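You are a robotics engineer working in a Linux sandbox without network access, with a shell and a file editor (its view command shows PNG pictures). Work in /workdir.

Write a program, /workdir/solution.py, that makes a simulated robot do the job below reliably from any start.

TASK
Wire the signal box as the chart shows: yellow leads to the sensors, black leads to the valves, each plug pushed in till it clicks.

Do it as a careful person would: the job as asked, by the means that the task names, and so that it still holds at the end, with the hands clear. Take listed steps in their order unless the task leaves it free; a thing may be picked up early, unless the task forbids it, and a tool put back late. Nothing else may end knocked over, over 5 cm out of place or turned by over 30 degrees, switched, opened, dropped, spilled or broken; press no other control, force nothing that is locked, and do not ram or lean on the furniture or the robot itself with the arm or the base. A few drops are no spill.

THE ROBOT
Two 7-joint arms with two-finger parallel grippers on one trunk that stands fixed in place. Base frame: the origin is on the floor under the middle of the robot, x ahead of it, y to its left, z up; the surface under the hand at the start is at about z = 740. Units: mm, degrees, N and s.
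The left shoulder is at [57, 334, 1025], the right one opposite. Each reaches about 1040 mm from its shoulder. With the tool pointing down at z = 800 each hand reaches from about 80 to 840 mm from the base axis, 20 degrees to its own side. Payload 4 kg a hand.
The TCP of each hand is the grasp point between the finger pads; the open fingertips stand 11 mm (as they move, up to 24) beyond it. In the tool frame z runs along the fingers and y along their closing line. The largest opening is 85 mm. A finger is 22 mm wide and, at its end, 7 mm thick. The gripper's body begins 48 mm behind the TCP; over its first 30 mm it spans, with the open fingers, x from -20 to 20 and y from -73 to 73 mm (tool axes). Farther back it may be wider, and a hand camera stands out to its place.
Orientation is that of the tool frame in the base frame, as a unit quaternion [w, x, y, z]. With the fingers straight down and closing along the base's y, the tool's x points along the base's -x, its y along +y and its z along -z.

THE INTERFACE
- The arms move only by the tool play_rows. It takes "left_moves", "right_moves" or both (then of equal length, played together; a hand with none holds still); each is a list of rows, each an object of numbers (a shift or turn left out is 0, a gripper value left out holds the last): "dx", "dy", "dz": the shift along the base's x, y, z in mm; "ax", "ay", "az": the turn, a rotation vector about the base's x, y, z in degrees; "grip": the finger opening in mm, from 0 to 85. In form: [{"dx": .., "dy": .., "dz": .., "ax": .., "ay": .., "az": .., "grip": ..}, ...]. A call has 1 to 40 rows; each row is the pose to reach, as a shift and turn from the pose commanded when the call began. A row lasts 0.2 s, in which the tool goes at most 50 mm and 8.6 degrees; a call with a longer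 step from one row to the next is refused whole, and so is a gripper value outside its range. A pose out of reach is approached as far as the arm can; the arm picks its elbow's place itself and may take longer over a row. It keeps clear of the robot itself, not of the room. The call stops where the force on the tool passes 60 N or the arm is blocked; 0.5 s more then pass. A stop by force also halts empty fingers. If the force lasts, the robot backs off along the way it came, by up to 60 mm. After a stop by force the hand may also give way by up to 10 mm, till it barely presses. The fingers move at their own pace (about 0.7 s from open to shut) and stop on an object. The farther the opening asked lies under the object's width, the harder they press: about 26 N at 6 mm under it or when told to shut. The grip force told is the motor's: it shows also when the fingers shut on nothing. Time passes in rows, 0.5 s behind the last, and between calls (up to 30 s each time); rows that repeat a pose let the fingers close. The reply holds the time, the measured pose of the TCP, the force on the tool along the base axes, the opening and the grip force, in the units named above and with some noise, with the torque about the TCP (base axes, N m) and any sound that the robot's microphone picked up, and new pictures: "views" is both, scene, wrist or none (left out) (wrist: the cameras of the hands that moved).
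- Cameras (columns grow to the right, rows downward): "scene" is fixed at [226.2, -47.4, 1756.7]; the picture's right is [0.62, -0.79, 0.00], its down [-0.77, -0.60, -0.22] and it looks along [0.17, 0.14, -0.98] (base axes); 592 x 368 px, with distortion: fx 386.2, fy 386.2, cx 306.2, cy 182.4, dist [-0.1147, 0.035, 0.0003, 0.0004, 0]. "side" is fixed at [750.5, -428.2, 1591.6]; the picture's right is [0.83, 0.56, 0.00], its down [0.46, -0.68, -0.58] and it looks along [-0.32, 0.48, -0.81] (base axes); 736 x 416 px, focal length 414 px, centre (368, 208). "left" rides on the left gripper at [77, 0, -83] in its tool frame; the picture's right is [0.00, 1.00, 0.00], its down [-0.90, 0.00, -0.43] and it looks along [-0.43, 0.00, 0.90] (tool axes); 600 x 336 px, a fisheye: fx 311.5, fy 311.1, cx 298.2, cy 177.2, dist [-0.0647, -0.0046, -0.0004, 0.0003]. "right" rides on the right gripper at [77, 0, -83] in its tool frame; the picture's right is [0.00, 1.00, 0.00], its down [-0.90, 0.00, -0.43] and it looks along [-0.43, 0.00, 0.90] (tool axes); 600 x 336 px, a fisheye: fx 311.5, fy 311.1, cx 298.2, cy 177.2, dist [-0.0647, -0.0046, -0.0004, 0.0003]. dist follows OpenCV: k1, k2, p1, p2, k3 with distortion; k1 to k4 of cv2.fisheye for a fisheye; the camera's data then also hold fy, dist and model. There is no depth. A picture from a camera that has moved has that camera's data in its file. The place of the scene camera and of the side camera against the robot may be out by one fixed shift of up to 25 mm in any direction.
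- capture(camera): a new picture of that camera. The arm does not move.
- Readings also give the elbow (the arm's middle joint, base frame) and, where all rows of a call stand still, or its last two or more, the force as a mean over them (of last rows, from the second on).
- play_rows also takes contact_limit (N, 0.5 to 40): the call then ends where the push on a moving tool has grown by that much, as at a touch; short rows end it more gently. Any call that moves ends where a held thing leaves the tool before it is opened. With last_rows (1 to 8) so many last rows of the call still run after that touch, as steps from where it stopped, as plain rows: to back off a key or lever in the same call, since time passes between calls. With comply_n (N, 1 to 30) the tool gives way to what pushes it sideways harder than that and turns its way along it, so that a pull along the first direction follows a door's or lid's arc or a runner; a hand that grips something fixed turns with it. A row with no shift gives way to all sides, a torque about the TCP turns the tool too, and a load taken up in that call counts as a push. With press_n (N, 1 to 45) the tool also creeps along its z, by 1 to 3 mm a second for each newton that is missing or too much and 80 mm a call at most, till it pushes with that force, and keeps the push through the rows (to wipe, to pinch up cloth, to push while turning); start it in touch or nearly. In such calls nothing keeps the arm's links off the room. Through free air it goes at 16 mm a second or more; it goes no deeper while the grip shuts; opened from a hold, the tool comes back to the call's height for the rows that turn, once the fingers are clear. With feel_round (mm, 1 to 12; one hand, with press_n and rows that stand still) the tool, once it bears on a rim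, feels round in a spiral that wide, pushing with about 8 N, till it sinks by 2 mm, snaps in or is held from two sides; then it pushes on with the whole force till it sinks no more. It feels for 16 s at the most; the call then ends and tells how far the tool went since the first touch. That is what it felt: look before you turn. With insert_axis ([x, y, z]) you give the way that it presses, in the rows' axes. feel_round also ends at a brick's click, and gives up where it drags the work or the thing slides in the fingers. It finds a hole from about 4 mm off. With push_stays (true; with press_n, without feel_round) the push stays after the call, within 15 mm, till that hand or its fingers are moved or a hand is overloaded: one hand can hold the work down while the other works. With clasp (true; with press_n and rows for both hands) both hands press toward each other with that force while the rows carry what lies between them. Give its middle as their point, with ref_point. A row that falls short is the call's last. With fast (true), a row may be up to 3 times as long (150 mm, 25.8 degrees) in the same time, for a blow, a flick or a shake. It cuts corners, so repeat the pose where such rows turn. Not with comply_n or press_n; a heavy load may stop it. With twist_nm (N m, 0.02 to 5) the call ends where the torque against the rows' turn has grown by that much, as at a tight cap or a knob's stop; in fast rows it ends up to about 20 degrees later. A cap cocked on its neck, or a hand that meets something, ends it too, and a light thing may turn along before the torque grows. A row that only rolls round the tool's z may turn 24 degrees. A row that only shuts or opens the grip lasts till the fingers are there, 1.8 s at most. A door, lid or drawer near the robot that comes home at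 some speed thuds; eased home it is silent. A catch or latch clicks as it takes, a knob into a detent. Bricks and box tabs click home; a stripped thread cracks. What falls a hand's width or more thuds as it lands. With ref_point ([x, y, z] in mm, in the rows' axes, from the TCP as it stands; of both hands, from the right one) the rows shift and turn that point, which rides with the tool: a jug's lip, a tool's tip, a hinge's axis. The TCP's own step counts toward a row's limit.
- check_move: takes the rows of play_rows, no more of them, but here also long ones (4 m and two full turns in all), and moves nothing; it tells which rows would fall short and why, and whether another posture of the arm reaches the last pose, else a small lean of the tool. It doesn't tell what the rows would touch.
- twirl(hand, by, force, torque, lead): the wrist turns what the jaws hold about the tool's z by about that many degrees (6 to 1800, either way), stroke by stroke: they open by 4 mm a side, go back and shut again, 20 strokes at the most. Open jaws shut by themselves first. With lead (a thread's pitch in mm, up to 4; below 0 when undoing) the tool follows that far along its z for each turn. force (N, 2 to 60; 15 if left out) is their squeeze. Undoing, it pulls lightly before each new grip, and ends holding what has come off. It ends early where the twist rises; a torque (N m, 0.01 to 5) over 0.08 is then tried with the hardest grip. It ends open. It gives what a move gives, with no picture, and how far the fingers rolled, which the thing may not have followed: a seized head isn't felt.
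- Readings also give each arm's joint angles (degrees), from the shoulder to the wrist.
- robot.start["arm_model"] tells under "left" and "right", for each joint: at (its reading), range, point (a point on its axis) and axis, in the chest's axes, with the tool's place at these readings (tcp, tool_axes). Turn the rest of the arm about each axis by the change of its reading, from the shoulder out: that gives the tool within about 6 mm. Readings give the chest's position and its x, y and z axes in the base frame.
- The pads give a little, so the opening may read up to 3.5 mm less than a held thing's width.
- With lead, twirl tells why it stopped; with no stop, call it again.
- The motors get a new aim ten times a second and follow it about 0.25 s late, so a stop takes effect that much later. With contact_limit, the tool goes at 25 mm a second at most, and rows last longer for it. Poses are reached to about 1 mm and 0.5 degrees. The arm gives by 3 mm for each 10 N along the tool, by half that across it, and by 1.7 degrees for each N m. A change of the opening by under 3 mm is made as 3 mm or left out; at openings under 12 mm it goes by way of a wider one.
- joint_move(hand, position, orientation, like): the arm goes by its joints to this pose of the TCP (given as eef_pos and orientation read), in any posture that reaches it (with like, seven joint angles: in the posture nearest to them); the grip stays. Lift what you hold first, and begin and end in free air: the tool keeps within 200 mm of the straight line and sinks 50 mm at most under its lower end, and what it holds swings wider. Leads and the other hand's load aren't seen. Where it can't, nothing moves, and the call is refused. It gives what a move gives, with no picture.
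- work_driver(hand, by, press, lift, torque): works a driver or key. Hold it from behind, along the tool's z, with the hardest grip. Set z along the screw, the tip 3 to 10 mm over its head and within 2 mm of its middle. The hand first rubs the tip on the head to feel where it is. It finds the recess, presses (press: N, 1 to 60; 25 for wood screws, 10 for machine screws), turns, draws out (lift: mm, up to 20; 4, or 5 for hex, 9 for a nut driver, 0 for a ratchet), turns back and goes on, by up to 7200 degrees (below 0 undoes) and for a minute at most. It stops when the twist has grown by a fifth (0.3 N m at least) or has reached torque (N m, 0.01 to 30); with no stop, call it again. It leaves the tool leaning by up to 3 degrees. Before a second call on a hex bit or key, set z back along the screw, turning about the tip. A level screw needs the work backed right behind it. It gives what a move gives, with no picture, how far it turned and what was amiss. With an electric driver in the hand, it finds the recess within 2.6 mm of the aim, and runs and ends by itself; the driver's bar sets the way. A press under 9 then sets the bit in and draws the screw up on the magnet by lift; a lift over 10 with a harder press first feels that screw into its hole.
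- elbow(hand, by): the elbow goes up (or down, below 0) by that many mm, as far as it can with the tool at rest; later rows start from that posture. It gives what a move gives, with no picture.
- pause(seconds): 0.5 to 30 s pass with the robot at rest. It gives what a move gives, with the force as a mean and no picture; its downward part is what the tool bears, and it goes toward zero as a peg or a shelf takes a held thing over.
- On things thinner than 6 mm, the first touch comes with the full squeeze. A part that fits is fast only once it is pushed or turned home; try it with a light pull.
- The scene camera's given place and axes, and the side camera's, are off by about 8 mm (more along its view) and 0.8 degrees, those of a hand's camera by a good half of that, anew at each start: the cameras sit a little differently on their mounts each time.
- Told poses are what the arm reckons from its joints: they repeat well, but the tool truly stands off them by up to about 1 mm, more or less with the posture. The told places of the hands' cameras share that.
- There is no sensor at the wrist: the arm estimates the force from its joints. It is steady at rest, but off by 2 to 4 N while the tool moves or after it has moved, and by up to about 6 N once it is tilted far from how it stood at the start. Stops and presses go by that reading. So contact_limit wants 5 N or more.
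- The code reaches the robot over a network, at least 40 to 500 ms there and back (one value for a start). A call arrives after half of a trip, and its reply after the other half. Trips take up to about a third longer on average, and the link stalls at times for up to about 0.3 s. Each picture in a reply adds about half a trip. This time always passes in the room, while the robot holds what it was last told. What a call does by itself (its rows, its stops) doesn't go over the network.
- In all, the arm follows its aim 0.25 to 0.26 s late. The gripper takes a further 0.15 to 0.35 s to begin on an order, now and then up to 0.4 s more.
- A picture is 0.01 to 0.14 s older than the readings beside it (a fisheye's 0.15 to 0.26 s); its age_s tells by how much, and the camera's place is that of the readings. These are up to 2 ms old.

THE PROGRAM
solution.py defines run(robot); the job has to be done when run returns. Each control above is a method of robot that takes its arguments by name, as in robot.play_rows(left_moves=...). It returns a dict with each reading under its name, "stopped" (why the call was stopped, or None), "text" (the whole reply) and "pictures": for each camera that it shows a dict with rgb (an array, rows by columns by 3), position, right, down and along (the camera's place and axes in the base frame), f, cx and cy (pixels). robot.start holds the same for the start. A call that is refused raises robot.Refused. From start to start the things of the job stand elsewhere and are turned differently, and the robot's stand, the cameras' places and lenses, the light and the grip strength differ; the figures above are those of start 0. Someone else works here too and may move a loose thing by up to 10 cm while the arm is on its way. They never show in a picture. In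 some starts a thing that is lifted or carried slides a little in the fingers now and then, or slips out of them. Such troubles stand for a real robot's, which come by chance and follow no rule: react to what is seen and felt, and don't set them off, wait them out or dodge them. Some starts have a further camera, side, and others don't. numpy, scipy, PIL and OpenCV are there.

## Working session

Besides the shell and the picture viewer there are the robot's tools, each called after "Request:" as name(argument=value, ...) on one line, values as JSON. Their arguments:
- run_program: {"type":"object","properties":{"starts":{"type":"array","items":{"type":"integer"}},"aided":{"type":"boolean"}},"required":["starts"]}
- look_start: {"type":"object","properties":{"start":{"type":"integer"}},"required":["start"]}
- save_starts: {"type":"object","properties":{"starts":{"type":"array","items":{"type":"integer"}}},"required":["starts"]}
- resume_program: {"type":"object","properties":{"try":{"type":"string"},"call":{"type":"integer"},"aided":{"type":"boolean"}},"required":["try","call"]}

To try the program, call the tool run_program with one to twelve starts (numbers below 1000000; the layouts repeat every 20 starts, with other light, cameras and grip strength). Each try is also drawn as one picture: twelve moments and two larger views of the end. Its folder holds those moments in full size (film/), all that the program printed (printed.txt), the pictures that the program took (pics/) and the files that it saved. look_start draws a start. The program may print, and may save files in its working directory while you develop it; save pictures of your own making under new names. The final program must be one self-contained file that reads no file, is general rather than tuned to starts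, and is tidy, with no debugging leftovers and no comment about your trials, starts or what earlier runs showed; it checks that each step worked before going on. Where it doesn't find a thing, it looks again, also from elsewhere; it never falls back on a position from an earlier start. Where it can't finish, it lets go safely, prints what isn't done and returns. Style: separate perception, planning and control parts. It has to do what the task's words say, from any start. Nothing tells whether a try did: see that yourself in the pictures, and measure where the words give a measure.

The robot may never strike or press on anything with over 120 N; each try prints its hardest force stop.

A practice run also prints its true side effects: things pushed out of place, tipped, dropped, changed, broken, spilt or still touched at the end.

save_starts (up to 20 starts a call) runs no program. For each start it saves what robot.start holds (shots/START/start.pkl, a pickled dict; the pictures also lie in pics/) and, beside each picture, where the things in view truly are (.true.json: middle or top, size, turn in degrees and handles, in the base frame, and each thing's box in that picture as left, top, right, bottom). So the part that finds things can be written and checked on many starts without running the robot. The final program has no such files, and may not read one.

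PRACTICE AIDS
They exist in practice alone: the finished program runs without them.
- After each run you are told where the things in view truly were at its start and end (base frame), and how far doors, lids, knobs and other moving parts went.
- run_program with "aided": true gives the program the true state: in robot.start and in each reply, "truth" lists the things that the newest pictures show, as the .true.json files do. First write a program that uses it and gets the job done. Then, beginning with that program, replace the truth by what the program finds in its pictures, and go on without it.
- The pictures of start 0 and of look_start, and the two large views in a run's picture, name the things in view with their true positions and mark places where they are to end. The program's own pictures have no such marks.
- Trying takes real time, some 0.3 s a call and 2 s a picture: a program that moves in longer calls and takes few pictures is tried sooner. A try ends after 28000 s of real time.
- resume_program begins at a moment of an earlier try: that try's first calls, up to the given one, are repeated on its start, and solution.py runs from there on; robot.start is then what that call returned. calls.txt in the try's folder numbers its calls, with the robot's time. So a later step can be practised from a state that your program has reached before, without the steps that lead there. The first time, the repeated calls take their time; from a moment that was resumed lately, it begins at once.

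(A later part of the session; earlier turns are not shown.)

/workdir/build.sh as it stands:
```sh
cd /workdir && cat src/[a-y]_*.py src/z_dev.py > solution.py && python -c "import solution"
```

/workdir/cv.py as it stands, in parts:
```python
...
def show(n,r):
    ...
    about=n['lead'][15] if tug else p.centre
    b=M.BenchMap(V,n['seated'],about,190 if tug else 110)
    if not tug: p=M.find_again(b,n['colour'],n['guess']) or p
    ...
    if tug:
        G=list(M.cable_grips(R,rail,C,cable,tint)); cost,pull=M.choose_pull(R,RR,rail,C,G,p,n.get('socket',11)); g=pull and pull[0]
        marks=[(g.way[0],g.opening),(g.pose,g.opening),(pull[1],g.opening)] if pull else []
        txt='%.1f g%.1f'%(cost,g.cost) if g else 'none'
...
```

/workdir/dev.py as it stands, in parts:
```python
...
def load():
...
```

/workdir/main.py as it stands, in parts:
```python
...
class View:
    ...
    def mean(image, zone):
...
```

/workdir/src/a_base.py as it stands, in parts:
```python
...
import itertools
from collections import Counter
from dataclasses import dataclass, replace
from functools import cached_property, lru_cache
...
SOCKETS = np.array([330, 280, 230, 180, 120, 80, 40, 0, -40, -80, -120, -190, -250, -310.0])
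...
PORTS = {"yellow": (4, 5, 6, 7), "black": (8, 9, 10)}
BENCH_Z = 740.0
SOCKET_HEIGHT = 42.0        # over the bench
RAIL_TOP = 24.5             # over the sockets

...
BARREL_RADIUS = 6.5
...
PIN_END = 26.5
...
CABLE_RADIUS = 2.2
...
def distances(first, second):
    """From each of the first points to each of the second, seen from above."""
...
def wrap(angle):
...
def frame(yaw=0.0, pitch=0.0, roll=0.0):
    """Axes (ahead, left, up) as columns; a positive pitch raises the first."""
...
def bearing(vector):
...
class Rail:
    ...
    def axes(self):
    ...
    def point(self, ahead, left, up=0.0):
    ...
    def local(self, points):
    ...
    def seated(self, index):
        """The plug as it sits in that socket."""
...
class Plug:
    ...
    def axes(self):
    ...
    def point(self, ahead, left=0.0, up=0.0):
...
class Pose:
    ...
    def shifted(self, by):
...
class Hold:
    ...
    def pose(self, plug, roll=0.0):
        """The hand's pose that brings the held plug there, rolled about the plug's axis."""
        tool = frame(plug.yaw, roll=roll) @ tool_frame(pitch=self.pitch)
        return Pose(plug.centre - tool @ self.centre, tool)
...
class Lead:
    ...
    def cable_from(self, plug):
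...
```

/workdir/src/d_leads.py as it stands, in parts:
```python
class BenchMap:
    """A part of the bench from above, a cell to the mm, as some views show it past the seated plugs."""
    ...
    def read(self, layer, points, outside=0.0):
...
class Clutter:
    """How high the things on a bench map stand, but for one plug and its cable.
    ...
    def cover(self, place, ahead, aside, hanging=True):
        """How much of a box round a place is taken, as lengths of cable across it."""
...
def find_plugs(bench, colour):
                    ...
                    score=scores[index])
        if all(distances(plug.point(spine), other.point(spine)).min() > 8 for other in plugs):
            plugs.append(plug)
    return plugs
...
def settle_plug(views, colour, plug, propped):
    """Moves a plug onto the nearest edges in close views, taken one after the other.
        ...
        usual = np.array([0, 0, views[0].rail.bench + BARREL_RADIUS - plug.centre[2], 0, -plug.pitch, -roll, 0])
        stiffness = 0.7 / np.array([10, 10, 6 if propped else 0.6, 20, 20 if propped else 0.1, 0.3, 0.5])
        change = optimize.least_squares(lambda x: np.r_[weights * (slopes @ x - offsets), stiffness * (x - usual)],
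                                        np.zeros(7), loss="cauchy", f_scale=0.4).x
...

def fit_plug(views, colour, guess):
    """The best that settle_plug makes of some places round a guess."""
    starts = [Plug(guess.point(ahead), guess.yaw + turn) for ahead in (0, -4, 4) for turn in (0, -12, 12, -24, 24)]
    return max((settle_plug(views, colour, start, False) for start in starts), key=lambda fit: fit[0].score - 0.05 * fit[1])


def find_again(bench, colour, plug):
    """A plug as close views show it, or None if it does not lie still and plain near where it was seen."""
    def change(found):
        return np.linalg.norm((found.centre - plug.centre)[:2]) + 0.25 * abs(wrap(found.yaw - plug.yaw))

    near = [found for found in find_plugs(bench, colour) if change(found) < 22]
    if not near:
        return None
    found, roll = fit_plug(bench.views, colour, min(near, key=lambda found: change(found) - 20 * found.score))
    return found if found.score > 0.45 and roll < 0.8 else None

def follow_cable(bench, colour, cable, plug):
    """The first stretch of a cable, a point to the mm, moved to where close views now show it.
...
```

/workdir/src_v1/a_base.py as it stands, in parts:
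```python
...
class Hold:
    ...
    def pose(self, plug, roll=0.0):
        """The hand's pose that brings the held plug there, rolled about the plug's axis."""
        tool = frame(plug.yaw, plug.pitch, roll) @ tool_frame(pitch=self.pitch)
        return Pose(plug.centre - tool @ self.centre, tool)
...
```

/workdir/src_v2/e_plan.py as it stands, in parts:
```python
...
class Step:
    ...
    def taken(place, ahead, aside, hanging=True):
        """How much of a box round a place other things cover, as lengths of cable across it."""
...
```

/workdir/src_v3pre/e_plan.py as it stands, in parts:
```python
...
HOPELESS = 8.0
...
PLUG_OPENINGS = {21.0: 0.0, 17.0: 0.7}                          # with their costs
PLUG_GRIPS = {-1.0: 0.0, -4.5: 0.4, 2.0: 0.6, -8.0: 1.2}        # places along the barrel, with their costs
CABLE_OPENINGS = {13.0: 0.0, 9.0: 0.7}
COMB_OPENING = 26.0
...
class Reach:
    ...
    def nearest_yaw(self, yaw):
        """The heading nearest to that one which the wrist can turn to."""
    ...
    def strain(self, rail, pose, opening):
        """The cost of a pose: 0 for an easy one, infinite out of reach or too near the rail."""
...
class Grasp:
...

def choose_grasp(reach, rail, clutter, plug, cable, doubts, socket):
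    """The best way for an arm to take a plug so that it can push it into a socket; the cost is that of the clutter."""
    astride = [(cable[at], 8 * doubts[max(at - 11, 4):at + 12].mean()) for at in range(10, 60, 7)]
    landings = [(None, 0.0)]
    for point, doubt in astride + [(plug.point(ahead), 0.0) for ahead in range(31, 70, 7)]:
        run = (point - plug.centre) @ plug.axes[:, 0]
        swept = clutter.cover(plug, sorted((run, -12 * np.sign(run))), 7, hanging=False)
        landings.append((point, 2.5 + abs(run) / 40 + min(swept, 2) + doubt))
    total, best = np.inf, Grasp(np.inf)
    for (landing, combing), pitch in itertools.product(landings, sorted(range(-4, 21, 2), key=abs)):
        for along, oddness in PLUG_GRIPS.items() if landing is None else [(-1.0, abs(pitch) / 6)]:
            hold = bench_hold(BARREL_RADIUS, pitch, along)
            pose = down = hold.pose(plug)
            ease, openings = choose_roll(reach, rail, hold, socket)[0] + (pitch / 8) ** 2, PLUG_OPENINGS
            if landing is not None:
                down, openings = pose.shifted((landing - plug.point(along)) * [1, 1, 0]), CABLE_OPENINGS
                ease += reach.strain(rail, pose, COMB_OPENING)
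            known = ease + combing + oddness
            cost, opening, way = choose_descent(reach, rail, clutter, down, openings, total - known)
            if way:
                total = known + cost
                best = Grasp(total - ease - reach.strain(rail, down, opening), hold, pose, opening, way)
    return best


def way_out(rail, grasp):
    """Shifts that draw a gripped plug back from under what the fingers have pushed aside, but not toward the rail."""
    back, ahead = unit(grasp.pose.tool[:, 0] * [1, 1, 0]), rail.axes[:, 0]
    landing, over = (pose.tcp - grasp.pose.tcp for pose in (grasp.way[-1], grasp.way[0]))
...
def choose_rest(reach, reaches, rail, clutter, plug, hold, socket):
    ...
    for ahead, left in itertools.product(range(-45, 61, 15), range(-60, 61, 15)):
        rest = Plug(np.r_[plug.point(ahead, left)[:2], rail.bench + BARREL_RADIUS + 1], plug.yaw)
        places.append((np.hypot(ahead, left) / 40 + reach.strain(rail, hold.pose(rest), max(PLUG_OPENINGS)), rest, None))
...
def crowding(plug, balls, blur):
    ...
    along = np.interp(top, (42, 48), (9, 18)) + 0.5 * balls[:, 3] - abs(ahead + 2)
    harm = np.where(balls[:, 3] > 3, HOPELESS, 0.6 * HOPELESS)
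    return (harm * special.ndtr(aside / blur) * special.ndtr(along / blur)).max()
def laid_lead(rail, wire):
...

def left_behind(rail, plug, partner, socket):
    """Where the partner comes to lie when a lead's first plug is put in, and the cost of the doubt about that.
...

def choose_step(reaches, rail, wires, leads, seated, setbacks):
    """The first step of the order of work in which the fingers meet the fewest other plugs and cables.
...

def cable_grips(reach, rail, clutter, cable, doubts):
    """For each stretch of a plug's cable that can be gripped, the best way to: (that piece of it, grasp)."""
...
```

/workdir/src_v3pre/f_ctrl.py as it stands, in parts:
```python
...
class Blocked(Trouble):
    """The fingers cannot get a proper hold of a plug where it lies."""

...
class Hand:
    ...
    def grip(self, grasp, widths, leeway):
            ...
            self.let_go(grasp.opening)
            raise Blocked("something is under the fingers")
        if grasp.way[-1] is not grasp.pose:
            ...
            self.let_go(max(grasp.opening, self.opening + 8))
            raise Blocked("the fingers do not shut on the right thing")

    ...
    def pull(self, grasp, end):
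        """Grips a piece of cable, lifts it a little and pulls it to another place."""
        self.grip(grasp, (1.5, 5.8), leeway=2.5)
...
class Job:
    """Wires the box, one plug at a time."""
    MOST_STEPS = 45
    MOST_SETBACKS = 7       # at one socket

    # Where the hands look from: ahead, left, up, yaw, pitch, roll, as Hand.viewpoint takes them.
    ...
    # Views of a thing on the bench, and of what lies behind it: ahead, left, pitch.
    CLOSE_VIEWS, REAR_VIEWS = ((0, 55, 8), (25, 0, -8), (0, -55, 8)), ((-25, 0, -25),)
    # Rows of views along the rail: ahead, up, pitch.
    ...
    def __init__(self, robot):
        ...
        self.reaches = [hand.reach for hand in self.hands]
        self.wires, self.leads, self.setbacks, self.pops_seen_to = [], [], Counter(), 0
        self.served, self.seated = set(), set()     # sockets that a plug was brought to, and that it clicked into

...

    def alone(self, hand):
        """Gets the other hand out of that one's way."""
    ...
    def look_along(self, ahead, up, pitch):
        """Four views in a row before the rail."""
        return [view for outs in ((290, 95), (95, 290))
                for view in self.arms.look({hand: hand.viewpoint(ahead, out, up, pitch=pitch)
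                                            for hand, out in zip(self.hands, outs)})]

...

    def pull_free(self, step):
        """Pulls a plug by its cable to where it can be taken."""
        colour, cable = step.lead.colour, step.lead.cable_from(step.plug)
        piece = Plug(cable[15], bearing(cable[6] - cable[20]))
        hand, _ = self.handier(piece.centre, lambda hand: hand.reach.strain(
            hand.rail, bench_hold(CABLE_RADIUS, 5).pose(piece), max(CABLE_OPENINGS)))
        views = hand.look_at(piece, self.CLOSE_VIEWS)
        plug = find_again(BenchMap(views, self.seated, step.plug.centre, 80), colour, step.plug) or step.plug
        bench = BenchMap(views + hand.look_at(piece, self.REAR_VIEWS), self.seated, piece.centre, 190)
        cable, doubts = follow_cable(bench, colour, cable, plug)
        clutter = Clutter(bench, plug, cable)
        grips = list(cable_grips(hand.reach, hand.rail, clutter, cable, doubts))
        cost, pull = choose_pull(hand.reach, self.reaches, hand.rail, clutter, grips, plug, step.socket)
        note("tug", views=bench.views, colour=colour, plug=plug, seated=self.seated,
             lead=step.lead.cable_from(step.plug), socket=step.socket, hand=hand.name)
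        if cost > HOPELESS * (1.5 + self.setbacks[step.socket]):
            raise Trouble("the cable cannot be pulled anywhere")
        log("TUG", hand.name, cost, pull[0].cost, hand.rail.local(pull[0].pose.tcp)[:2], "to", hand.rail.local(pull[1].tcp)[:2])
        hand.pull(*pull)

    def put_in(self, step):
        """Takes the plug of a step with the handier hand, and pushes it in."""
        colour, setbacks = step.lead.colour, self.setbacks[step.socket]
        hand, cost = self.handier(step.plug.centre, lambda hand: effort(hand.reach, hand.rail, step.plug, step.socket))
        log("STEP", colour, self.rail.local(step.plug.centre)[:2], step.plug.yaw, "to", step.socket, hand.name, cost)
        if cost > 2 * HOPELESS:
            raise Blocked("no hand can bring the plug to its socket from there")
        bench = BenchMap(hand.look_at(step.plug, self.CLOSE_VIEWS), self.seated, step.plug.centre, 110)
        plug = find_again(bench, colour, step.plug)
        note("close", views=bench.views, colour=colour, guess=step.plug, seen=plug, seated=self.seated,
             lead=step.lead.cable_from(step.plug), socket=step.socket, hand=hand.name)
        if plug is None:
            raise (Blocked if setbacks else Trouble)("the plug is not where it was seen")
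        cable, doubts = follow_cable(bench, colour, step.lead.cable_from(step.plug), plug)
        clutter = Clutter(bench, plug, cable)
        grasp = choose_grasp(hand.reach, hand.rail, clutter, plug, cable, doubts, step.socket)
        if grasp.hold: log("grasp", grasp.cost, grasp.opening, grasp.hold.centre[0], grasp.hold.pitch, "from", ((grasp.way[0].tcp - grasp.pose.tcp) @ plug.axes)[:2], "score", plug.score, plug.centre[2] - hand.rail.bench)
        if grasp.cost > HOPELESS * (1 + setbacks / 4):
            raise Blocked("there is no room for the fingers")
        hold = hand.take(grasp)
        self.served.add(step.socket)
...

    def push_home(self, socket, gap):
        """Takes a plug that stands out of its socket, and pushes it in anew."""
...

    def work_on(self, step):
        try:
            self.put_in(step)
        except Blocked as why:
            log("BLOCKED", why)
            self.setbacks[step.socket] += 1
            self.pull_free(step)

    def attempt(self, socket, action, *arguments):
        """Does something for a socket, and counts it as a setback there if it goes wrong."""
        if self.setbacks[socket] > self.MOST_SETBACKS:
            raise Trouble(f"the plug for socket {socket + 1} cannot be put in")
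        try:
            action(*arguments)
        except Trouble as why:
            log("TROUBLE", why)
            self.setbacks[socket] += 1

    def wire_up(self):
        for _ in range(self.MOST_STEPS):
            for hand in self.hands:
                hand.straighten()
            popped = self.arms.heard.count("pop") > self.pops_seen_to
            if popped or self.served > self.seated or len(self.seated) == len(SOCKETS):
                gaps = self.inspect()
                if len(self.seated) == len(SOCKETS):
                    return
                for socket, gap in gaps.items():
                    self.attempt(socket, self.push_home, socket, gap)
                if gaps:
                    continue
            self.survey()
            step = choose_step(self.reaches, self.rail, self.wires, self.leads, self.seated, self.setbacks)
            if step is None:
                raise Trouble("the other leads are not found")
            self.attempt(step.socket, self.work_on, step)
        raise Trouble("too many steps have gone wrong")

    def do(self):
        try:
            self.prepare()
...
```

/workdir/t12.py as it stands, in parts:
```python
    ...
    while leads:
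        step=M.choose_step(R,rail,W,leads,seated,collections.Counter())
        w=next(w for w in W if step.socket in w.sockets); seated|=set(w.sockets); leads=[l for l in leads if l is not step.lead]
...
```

```bash
cd /workdir && cat > ed.py <<'E'
def sub(f,a,b):
    f='/workdir/src/'+f; s=open(f).read(); assert s.count(a)==1,(f,a,s.count(a)); open(f,'w').write(s.replace(a,b))
def between(f,a,b,new):
    f='/workdir/src/'+f; s=open(f).read(); assert s.count(a)==1,(a,s.count(a)); i=s.index(a); j=s.index(b,i+1) if b else len(s); open(f,'w').write(s[:i]+new+s[j:])
E
python - <<'E'
from ed import *
sub('a_base.py','tool = frame(plug.yaw, roll=roll) @','tool = frame(plug.yaw, plug.pitch, roll) @')
sub('a_base.py','BENCH_Z = 740.0\n','BENCH_Z = 740.0\nBENCH_DEPTH = 335.0         # before the sockets\n')
sub('d_leads.py','''        stiffness = 0.7 / np.array([10, 10, 6 if propped else 0.6, 20, 20 if propped else 0.1, 0.3, 0.5])
''','''        stiffness = 0.7 / np.array([10, 10, 6, 20, 20, 0.03, 0.5] if propped else [10, 10, 0.6, 20, 0.1, 0.3, 0.5])
''')
between('d_leads.py','def fit_plug(','def find_again(','''def fit_plug(views, colour, guess):
    """The best that settle_plug makes of some places round a guess; it counts as flat unless it is plainly not."""
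    def merit(fit):
        return fit[0].score - 0.05 * fit[1]

    flat = max((settle_plug(views, colour, Plug(guess.point(ahead), guess.yaw + turn), False)
                for ahead in (0, -4, 4) for turn in (0, -12, 12, -24, 24)), key=merit)
    propped = max((settle_plug(views, colour, Plug(flat[0].point(0.0, 0.0, up), flat[0].yaw, pitch), True)
                   for up, pitch in ((0, 0), (3, -14), (3, 14), (6, 0), (7, -22), (7, 22))), key=merit)
    # The end of the barrel is hard to see from behind, which makes plugs seem to dip.
    plug = replace(propped[0], pitch=propped[0].pitch + 2.5)
    plain = abs(plug.pitch) > 4 and plug.centre[2] > views[0].rail.bench + 8 and merit(propped) > merit(flat) - 0.01
    return (plug, propped[1]) if plain else flat


''')
sub('d_leads.py','''        if all(distances(plug.point(spine), other.point(spine)).min() > 8 for other in plugs):
''','''        on_bench = bench.rail.local(plug.centre)[0] > -BENCH_DEPTH
        if on_bench and all(distances(plug.point(spine), other.point(spine)).min() > 8 for other in plugs):
''')
between('e_plan.py','def choose_grasp(','def way_out(','''def choose_grasp(reach, rail, clutter, plug, cable, doubts, socket):
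    """The best way for an arm to take a plug so that it can push it into a socket; the cost is that of the clutter.

    The fingers land at its barrel, or astride its cable.
    """
    landings = [(None, 0.0)]
    for at in range(10, 60, 7):
        run = (plug.centre - cable[at]) @ plug.axes[:, 0]
        swept = clutter.cover(plug, (-max(run, 12), 12), 7, hanging=False)
        landings.append((cable[at], 2.5 + run / 40 + min(swept, 2) + 8 * doubts[max(at - 11, 4):at + 12].mean()))
    total, best = np.inf, Grasp(np.inf)
    for (landing, combing), pitch in itertools.product(landings, sorted(range(-4, 21, 2), key=abs)):
        for along, oddness in PLUG_GRIPS.items() if landing is None else [(-1.0, abs(pitch) / 6)]:
            hold = replace(bench_hold(BARREL_RADIUS, pitch, along), pitch=pitch - plug.pitch)
            pose = down = hold.pose(plug)
            ease, openings = choose_roll(reach, rail, hold, socket)[0] + (pitch / 8) ** 2, PLUG_OPENINGS
            if landing is not None:
                down, openings = pose.shifted((landing - plug.point(along)) * [1, 1, 0]), CABLE_OPENINGS
                ease += reach.strain(rail, pose, COMB_OPENING)
            known = ease + combing + oddness
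            cost, opening, way = choose_descent(reach, rail, clutter, down, openings, total - known)
            if way:
                total = known + cost
                best = Grasp(total - ease - reach.strain(rail, down, opening), hold, pose, opening, way)
    return best


''')
sub('e_plan.py','rail.bench + BARREL_RADIUS + 1], plug.yaw)','rail.bench + BARREL_RADIUS + 3], plug.yaw)')
sub('e_plan.py','HOPELESS, 0.6 * HOPELESS)','HOPELESS, 0.45 * HOPELESS)')
sub('e_plan.py','''def left_behind(''','''def sweeping(rail, lead, laid, other):
    """The cost of the plugs of another lead that the cable of a lead rolls away as it is drawn to where it is laid."""
    cable = lead.cable_from(max(lead.plugs, key=lambda plug: rail.local(plug.centre)[1]))
    cable = cable[np.linspace(0, len(cable) - 1, len(laid.cable)).astype(int)]
    path = np.linspace(cable, laid.cable, 24)[1:].reshape(-1, 3)
    dragging = path[rail.local(path)[:, 0] < -110]
    plugs = np.array([plug.centre for plug in other.plugs if plug.socket is None])
    return 0.5 * HOPELESS * special.ndtr((14 - distances(plugs, dragging).min(1)) / 8).max()


def left_behind(''')
between('e_plan.py','def choose_step(','def cable_grips(','''def choose_step(reaches, rail, wires, leads, seated, failures):
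    """The first step of the order of work in which the fingers meet the fewest other plugs and cables.

    leads are the unfinished ones, and failures(point) tells how often a step has failed there.
    None if nothing can be done.
    """
    laid = {wire: laid_lead(rail, wire) for wire in wires}
    things = {lead: lead.balls() for lead in leads} | {wire: lead.balls() for wire, lead in laid.items()}
    options = []
    for lead in leads:
        for wire, cost, moves in ways_to_wire(rail, lead, wires, seated):
            cost += sum(0.5 * min(HOPELESS * 1.5, *(effort(reach, rail, *move) for reach in reaches)) for move in moves)
            nuisance = {thing: sum(crowding(plug, balls, 3 + 7 * later + 5 * (thing in wires))
                                   for later, (plug, _) in enumerate(moves))
                        + (0 if thing in wires else sweeping(rail, lead, laid[wire], thing))
                        for thing, balls in things.items() if thing is not lead}
            options.append((wire, cost, nuisance, Step(lead, *moves[0])))

    @lru_cache(None)
    def cheapest(waiting, finished):
        best = (np.inf if waiting else 0.0, None)
        for wire, cost, nuisance, step in options:
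            if step.lead in waiting and wire not in finished:
                others = waiting - {step.lead}
                total = (cost + sum(nuisance[thing] for thing in others | finished)
                         + 2 * sum(len(other.sockets) for other in others)
                         + 0.9 * cheapest(others, finished | {wire})[0])
                if len(waiting) == len(leads):
                    total += 2.5 * failures(step.plug.centre)
                best = min(best, (total, step), key=lambda option: option[0])
        return best

    total, step = cheapest(frozenset(leads), frozenset(wire for wire in wires if seated >= set(wire.sockets)))
    log("plan", total)
    return step


''')
between('e_plan.py','def cable_grips(',None,'''def best_grip(reach, rail, clutter, pieces):
    """The best way to grip one of some thin pieces, each given with a cost: (piece, grasp), or None."""
    best, limit = None, 3 * HOPELESS
    for pitch, (piece, known) in itertools.product((0, 5, 10), pieces):
        if known + pitch / 5 < limit:
            hold = bench_hold(min(piece.centre[2] - rail.bench, BARREL_RADIUS), pitch)
            pose = hold.pose(piece)
            known += pitch / 5 + 2 * hindrance(clutter, pose, min(CABLE_OPENINGS), hanging=False)
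            cost, opening, way = choose_descent(reach, rail, clutter, pose, CABLE_OPENINGS, limit - known)
            if way:
                best, limit = (piece, Grasp(known + cost, hold, pose, opening, way)), known + cost
    return best


def pulling_grips(reach, rail, clutter, plug, cable, doubts):
    """The best grip on a plug's pin, if the plug is known well enough, and on each stretch of its cable."""
    groups = [[(Plug(plug.point(PIN_END + 4), wrap(plug.yaw + turn)), 1.5 + 2 * (turn != 0)) for turn in (0, 180)]]
    for stations in np.arange(14, 158, 3).reshape(-1, 6):
        groups.append([(Plug(np.r_[cable[at, :2], rail.bench + CABLE_RADIUS], wrap(bearing(cable[at - 8] - cable[at + 8]) + turn)),
                        at / 60 + 2 * (turn != 0) + 18 * doubts[at - 10:at + 11].mean())
                       for turn, at in itertools.product((0, -20, 20, 180), stations)])
    return list(filter(None, (best_grip(reach, rail, clutter, pieces) for pieces in groups[plug.score < 0.45:])))


def choose_pull(reach, reaches, rail, clutter, grips, plug, socket):
    """How to pull on a plug's pin or cable so that the plug trails to a free and handy place.

    Gives the cost, and the piece that is gripped with the grasp and the pose to pull to.
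    """
    options = []
    for (piece, grasp), turn, distance in itertools.product(grips, range(-75, 76, 15), (30, 50, 75, 110)):
        heading, length = bearing(plug.centre - piece.centre), np.linalg.norm(plug.centre - piece.centre)
        swing = turn - 2 * np.degrees(np.arctan(np.tan(np.radians(turn / 2)) * np.exp(-distance / length)))
        way = Plug(piece.centre, heading + turn)
        end = grasp.hold.pose(Plug(way.point(-distance), reach.nearest_yaw(piece.yaw + swing)))
        place = way.point(-distance) + length * frame(heading + swing)[:, 0]
        by_pin = length < 40 and abs(wrap(heading - plug.yaw)) > 150
        trailed = Plug(np.r_[place[:2], rail.bench + BARREL_RADIUS], wrap(heading + swing + 180 * by_pin))
        cost = (grasp.cost + distance / 70 + (turn / 50) ** 2 + reach.strain(rail, end, grasp.opening)
                + 1.5 * HOPELESS * min(clutter.cover(way, (-distance - 14, -10), 13), 1.5))
        options.append((cost, trailed, (piece, grasp, end)))
    return awkwardness(reaches, rail, clutter, options, socket)[::2]
''')
sub('f_ctrl.py','raise Blocked("something is under the fingers")','raise Trouble("something is under the fingers")')
sub('f_ctrl.py','raise Blocked("the fingers do not shut on the right thing")','raise Trouble("the fingers do not shut on the right thing")')
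sub('f_ctrl.py','"""The fingers cannot get a proper hold of a plug where it lies."""','"""There is no good way to take a plug where it lies."""')
sub('f_ctrl.py','''"""Grips a piece of cable, lifts''','''"""Grips a pin or a piece of cable, lifts''')
sub('f_ctrl.py','''    MOST_STEPS = 45
    MOST_SETBACKS = 7       # at one socket
''','''    MOST_STEPS = 70
    MOST_SETBACKS = 16      # in a row
''')
sub('f_ctrl.py','((-25, 0, -25),)','((-90, -40, -25), (-90, 40, -25))')
sub('f_ctrl.py','''        self.wires, self.leads, self.setbacks, self.pops_seen_to = [], [], Counter(), 0
''','''        self.wires, self.leads, self.pops_seen_to = [], [], 0
        self.setbacks, self.tried = 0, []           # since the last click: how many steps, and at which places
''')
sub('a_base.py','from collections import Counter\n','')
sub('f_ctrl.py','''    def alone(self, hand):''','''    def failures(self, point):
        return sum(np.linalg.norm((point - place)[:2]) < 10 for place in self.tried)

    def alone(self, hand):''')
sub('f_ctrl.py','''        """Four views in a row before the rail."""
        return [view for outs in ((290, 95), (95, 290))
                for view in self.arms.look({hand: hand.viewpoint(ahead, out, up, pitch=pitch)
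''','''        """Four views in a row before the rail, from other places after each setback."""
        aside = (0, 25, -20)[self.setbacks % 3]
        return [view for outs in ((290, 95), (95, 290))
                for view in self.arms.look({hand: hand.viewpoint(ahead, out + aside * hand.reach.side, up, pitch=pitch)
''')
between('f_ctrl.py','    def pull_free(','    def push_home(','''    def pull_free(self, step):
        """Pulls a plug by its cable or its pin to where it can be taken."""
        colour, cable = step.lead.colour, step.lead.cable_from(step.plug)
        piece = Plug(cable[10], bearing(cable[2] - cable[18]))
        hand, _ = self.handier(piece.centre, lambda hand: hand.reach.strain(
            hand.rail, bench_hold(CABLE_RADIUS, 5).pose(piece), max(CABLE_OPENINGS)))
        views = hand.look_at(step.plug, self.CLOSE_VIEWS)
        plug = find_again(BenchMap(views, self.seated, step.plug.centre, 80), colour, step.plug)
        plug = plug or replace(step.plug, score=0.0)
        bench = BenchMap(views + hand.look_at(step.plug, self.REAR_VIEWS), self.seated, piece.centre, 210)
        cable, doubts = follow_cable(bench, colour, cable, plug)
        clutter = Clutter(bench, plug, cable)
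        grips = [(piece, grasp) for piece, grasp in pulling_grips(hand.reach, hand.rail, clutter, plug, cable, doubts)
                 if not self.failures(piece.centre)]
        cost, pull = choose_pull(hand.reach, self.reaches, hand.rail, clutter, grips, plug, step.socket)
        note("tug", views=bench.views, colour=colour, plug=plug, seated=self.seated,
             lead=step.lead.cable_from(step.plug), socket=step.socket, hand=hand.name)
        if cost > HOPELESS * (2 + self.setbacks / 2):
            raise Trouble("the plug cannot be pulled anywhere")
        piece, grasp, end = pull
        log("TUG", hand.name, cost, grasp.cost, ((piece.centre - plug.centre) @ plug.axes)[:2], hand.rail.local(grasp.pose.tcp)[:2], "to", hand.rail.local(end.tcp)[:2])
        self.tried.append(piece.centre)
        hand.pull(grasp, end)

    def put_in(self, step):
        """Takes the plug of a step with the handier hand, and pushes it in."""
        colour = step.lead.colour
        hand, cost = self.handier(step.plug.centre, lambda hand: effort(hand.reach, hand.rail, step.plug, step.socket))
        log("STEP", colour, self.rail.local(step.plug.centre)[:2], step.plug.yaw, "to", step.socket, hand.name, cost)
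        if cost > 2 * HOPELESS:
            raise Blocked("no hand can bring the plug to its socket from there")
        bench = BenchMap(hand.look_at(step.plug, self.CLOSE_VIEWS), self.seated, step.plug.centre, 110)
        plug = find_again(bench, colour, step.plug)
        note("close", views=bench.views, colour=colour, guess=step.plug, seen=plug, seated=self.seated,
             lead=step.lead.cable_from(step.plug), socket=step.socket, hand=hand.name)
        if plug is None:
            raise Trouble("the plug is not where it was seen")
        cable, doubts = follow_cable(bench, colour, step.lead.cable_from(step.plug), plug)
        clutter = Clutter(bench, plug, cable)
        grasp = choose_grasp(hand.reach, hand.rail, clutter, plug, cable, doubts, step.socket)
        if grasp.hold: log("grasp", grasp.cost, grasp.opening, grasp.hold.centre[0], grasp.hold.pitch, "from", ((grasp.way[0].tcp - grasp.pose.tcp) @ plug.axes)[:2], "score", plug.score, plug.centre[2] - hand.rail.bench, plug.pitch)
        if grasp.cost > HOPELESS * (0.85 + self.setbacks / 6):
            raise Blocked("there is no room for the fingers")
        hold = hand.take(grasp)
        self.served.add(step.socket)
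        hand.plug_in(hold, step.socket,
                     lambda: choose_rest(hand.reach, self.reaches, hand.rail, clutter, plug, hold, step.socket))
        self.seated.add(step.socket)
        log("SEATED", step.socket)

''')
between('f_ctrl.py','    def work_on(','    def do(','''    def work_on(self, step):
        """Puts a plug in, or pulls it free if it cannot be taken or that has just failed."""
        failures = self.failures(step.plug.centre)
        self.tried.append(step.plug.centre)
        if failures % 2:
            log("AFTER FAILURE", step.lead.colour, self.rail.local(step.plug.centre)[:2], step.plug.yaw, "to", step.socket)
            return self.pull_free(step)
        try:
            self.put_in(step)
        except Blocked as why:
            log("BLOCKED", why)
            self.pull_free(step)

    def take_step(self):
        """Does the next thing that there is to do; tells whether all is found done."""
        for hand in self.hands:
            hand.straighten()
        popped = self.arms.heard.count("pop") > self.pops_seen_to
        if popped or self.served > self.seated or len(self.seated) == len(SOCKETS):
            gaps = self.inspect()
            if len(self.seated) == len(SOCKETS):
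                return True
            if gaps:
                self.push_home(*min(gaps.items()))
                return False
        self.survey()
        step = choose_step(self.reaches, self.rail, self.wires, self.leads, self.seated, self.failures)
        if step is None:
            raise Trouble("the other leads are not found")
        self.work_on(step)
        return False

    def wire_up(self):
        for _ in range(self.MOST_STEPS):
            before, last_trouble = set(self.seated), None
            try:
                if self.take_step():
                    return
            except Trouble as trouble:
                log("TROUBLE", trouble)
                last_trouble = trouble
            self.setbacks, self.tried = (0, []) if self.seated - before else (self.setbacks + 1, self.tried)
            if self.setbacks > self.MOST_SETBACKS:
                break
        raise last_trouble or Trouble("too many steps have gone wrong")

''')
E
sed -i 's/about=n\[.lead.\]\[15\] if tug/about=n["lead"][10] if tug/; s/190 if tug/210 if tug/; s/M.cable_grips(R,rail,C,cable,tint)/M.pulling_grips(R,rail,C,p,cable,tint)/; s/g=pull and pull\[0\]/g=pull and pull[1]/; s/(pull\[1\],g.opening)/(pull[2],g.opening)/' cv.py
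python - <<'E'
import re
s=open('/workdir/t12.py').read().replace("collections.Counter())","lambda p:0)")
open('/workdir/t12.py','w').write(s)
E
rm -f tmp/fresh.pkl.bak; python - <<'E'
import sys; sys.path.insert(0,'/workdir')
from dev import *
D=pickle.load(open('/workdir/tmp/fresh.pkl','rb'))
for s,(rail,leads) in D.items():
    for l in leads:
        for p in l.plugs: p.__dict__.setdefault('pitch',0.0)
pickle.dump(D,open('/workdir/tmp/fresh.pkl','wb'))
E
python t12.py; python cv.py 014_start4:8-260
```

```text
0 7 578 y134>0(12) y202>4(9) y10>3(9) b-273>8(9) b-138>12(10) b-175>9(10) y339>1(9) 1.5s
1 7 735 y119>3(20) y234>4(20) y267>5(17) b-105>11(18) y0>1(14) b-142>13(9) b-206>10(4) 1.5s
2 6 678 b-125>11(4) b-267>10(3) y191>7(4) y141>2(3) y313>5(3) y17>3(2) 1.6s
3 7 730 y117>0(20) y178>6(21) b-132>12(21) b-171>9(18) y258>4(17) y16>1(14) b-295>8(11) 1.6s
4 7 737 y205>4(16) y48>1(16) y324>5(15) b-100>12(15) b-173>9(11) b-271>8(8) y117>6(8) 1.8s
5 7 580 b-74>12(14) b-171>9(14) b-288>8(14) y63>1(14) y126>0(10) y157>6(9) y278>4(9) 2.1s
6 7 734 y164>7(16) y146>2(14) y328>5(15) b-186>9(15) b-135>12(11) b-311>8(9) y54>3(5) 1.9s
7 7 688 b-203>12(15) b-97>11(15) y124>6(17) y116>2(12) y312>5(12) y28>1(10) b-267>8(3) 2.0s
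8 7 722 b-90>12(20) b-181>9(18) b-272>8(17) y101>7(17) y197>2(16) y60>3(13) y279>5(9) 2.3s
9 6 676 y122>0(12) y204>4(11) y11>3(12) b-169>9(13) b-120>12(10) b-209>8(4) 1.3s
10 7 684 y204>0(14) y38>1(12) b-102>13(12) b-173>9(7) b-307>10(8) y129>6(9) y298>4(6) 1.7s
11 7 624 y57>7(11) y299>5(11) y177>6(11) y5>2(12) b-172>9(6) b-271>8(3) b-142>12(3) 1.2s
12 7 580 y157>1(14) y124>6(13) b-120>13(14) b-164>9(8) b-259>10(9) y91>2(9) y312>5(5) 1.0s
13 7 678 y186>4(11) y32>3(12) b-289>8(13) b-129>12(11) b-175>9(11) y86>7(9) y320>5(4) 1.1s
14 7 720 b-193>9(12) y170>7(13) y131>2(12) y294>5(11) b-128>12(12) y10>3(8) b-302>8(2) 1.1s
15 7 724 y137>0(15) y203>4(15) b-118>12(16) y35>1(13) b-170>9(13) b-307>8(11) y319>6(8) 1.1s
16 7 632 b-182>10(11) y210>1(11) y156>2(9) y37>3(10) y262>5(7) b-112>13(5) b-300>9(0) 1.5s
17 7 676 y157>6(16) y124>2(18) y300>5(17) b-133>12(18) y16>1(16) b-188>9(8) b-265>8(3) 1.6s
18 7 681 y203>4(13) y55>1(14) y306>5(14) b-110>11(15) b-230>13(13) b-331>10(12) y120>6(7) 1.2s
19 6 729 y179>7(14) y147>2(14) b-198>9(14) b-120>12(11) y60>3(9) b-312>8(4) 0.9s
014_start4 8 close 9.5 p4 sc0.46 1.3sTraceback (most recent call last):
  File "/workdir/cv.py", line 38, in <module>
    for n in notes(r,['close','tug'],cs): ims+=show(n,r)
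                                               ~~~~^^^^^
  File "/workdir/cv.py", line 19, in show
    G=list(M.pulling_grips(R,rail,C,p,cable,tint)); cost,pull=M.choose_pull(R,RR,rail,C,G,p,n.get('socket',11)); g=pull and pull[1]
           ~~~~~~~~~~~~~~~^^^^^^^^^^^^^^^^^^^^^^^
  File "/workdir/main.py", line 1181, in pulling_grips
    return list(filter(None, (best_grip(reach, rail, clutter, pieces) for pieces in groups[plug.score < 0.45:])))
                                                                                    ~~~~~~^^^^^^^^^^^^^^^^^^^^
TypeError: slice indices must be integers or None or have an __index__ method
```

```bash
cd /workdir && python - <<'E'
from ed import *
between('e_plan.py','def pulling_grips(','def choose_pull(','''def pulling_grips(reach, rail, clutter, plug, cable, doubts):
    """The best grip on each stretch of a plug's cable, and on its pin if the plug is seen plainly."""
    def piece(point, yaw):
        return Plug(np.r_[point[:2], max(point[2], rail.bench + CABLE_RADIUS)], wrap(yaw))

    groups = [[(piece(cable[at] * [1, 1, 0], bearing(cable[at - 8] - cable[at + 8]) + turn),
                at / 60 + 2 * (turn != 0) + 18 * doubts[at - 10:at + 11].mean())
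               for turn, at in itertools.product((0, -20, 20, 180), stations)]
              for stations in np.arange(14, 158, 3).reshape(-1, 6)]
    if plug.score > 0.45:
        groups.append([(piece(plug.point(PIN_END + 4), plug.yaw + turn), 1.5 + 2 * (turn != 0)) for turn in (0, 180)])
    return list(filter(None, (best_grip(reach, rail, clutter, pieces) for pieces in groups)))


''')
E
python cv.py 014_start4:8-260
```

```text
014_start4 8 close 9.5 p4 sc0.46 2.1s
014_start4 12 tug 8.9 g2.0 2.2s
014_start4 30 close 9.2 p2 sc0.66 1.6s
014_start4 46 tug 20.5 g7.3 1.6s
014_start4 54 close 2.7 p6 sc0.84 1.5s
014_start4 78 close 6.1 p0 sc0.68 2.3s
014_start4 105 close 0.0 p2 sc0.79 1.1s
014_start4 127 close 8.2 p2 sc0.59 1.2s
014_start4 143 tug 8.6 g4.8 1.5s
014_start4 158 close 6.1 p6 sc0.61 1.1s
014_start4 178 close 0.5 p6 sc0.77 1.1s
014_start4 202 close 3.6 p14 sc0.65 1.2s
014_start4 212 close 3.9 p17 sc0.65 1.2s
014_start4 216 tug 6.2 g4.6 1.7s
014_start4 226 close 3.9 p16 sc0.67 1.2s
014_start4 230 tug 6.2 g4.6 1.5s
014_start4 240 close 3.9 p13 sc0.63 1.2s
```

View /workdir/tmp/a.png

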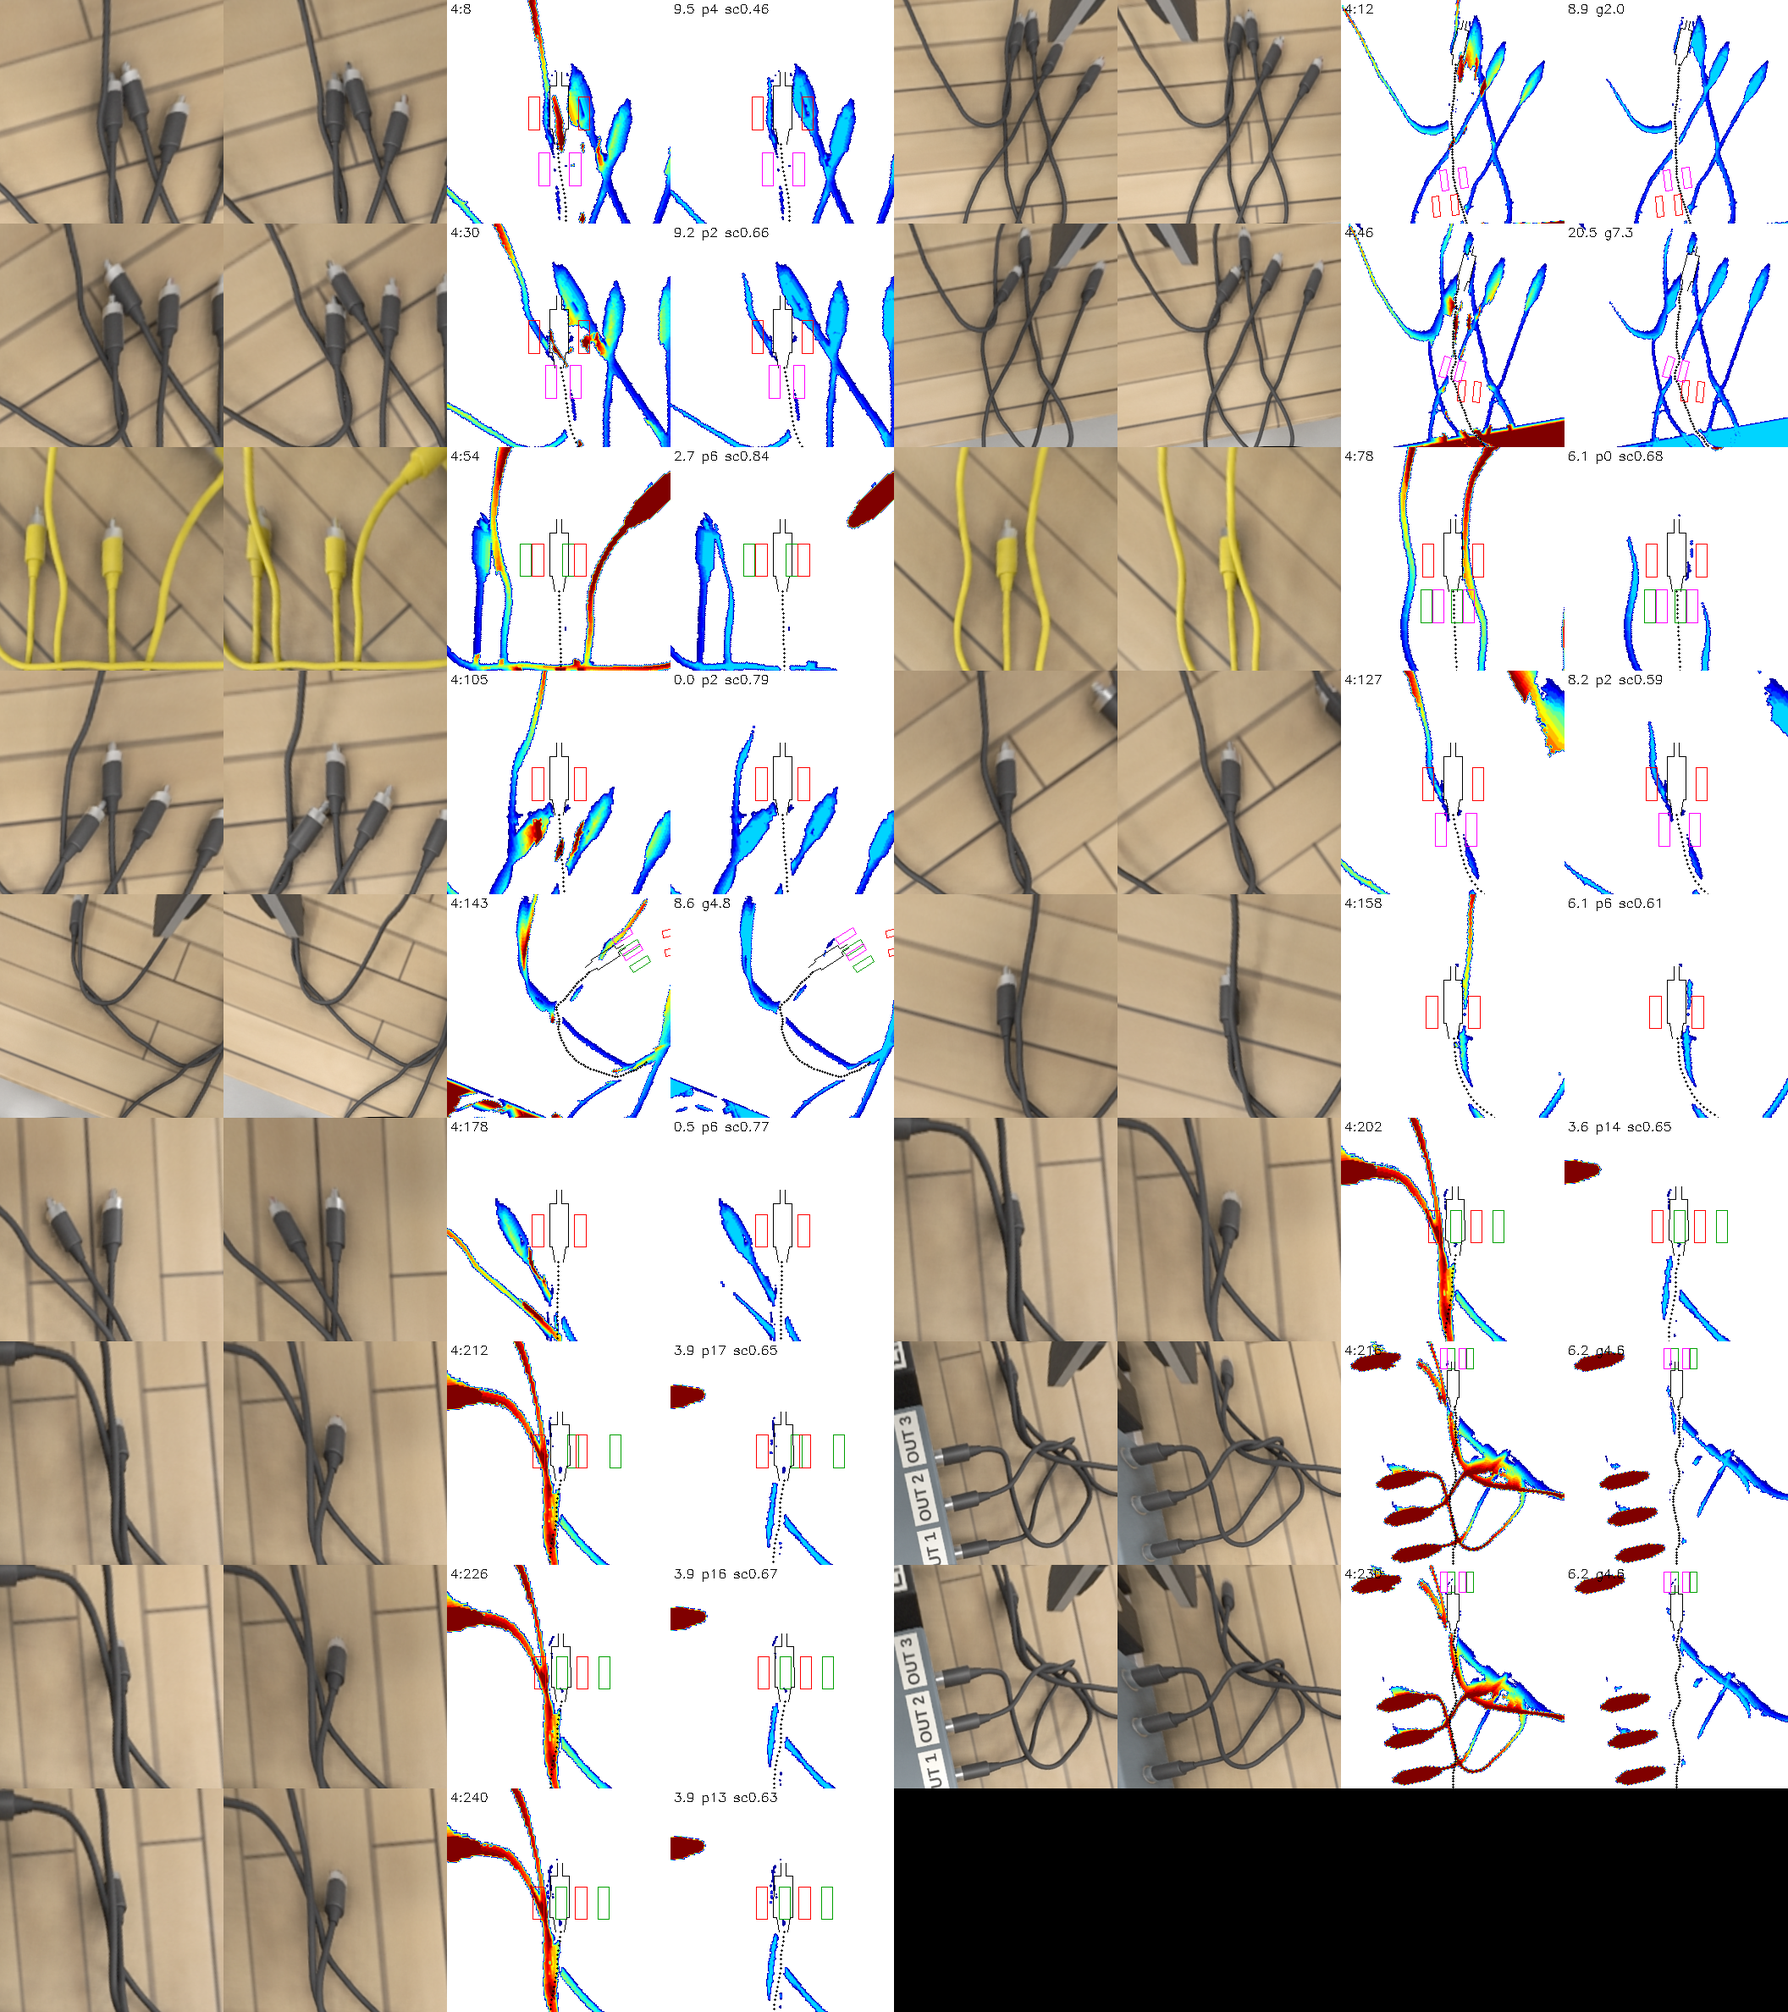

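```bash
cd /workdir && sh build.sh && python -c "import ast;ast.parse(open('solution.py').read())" && python -m pyflakes solution.py 2>/dev/null | head
```

```text
(no output)
```

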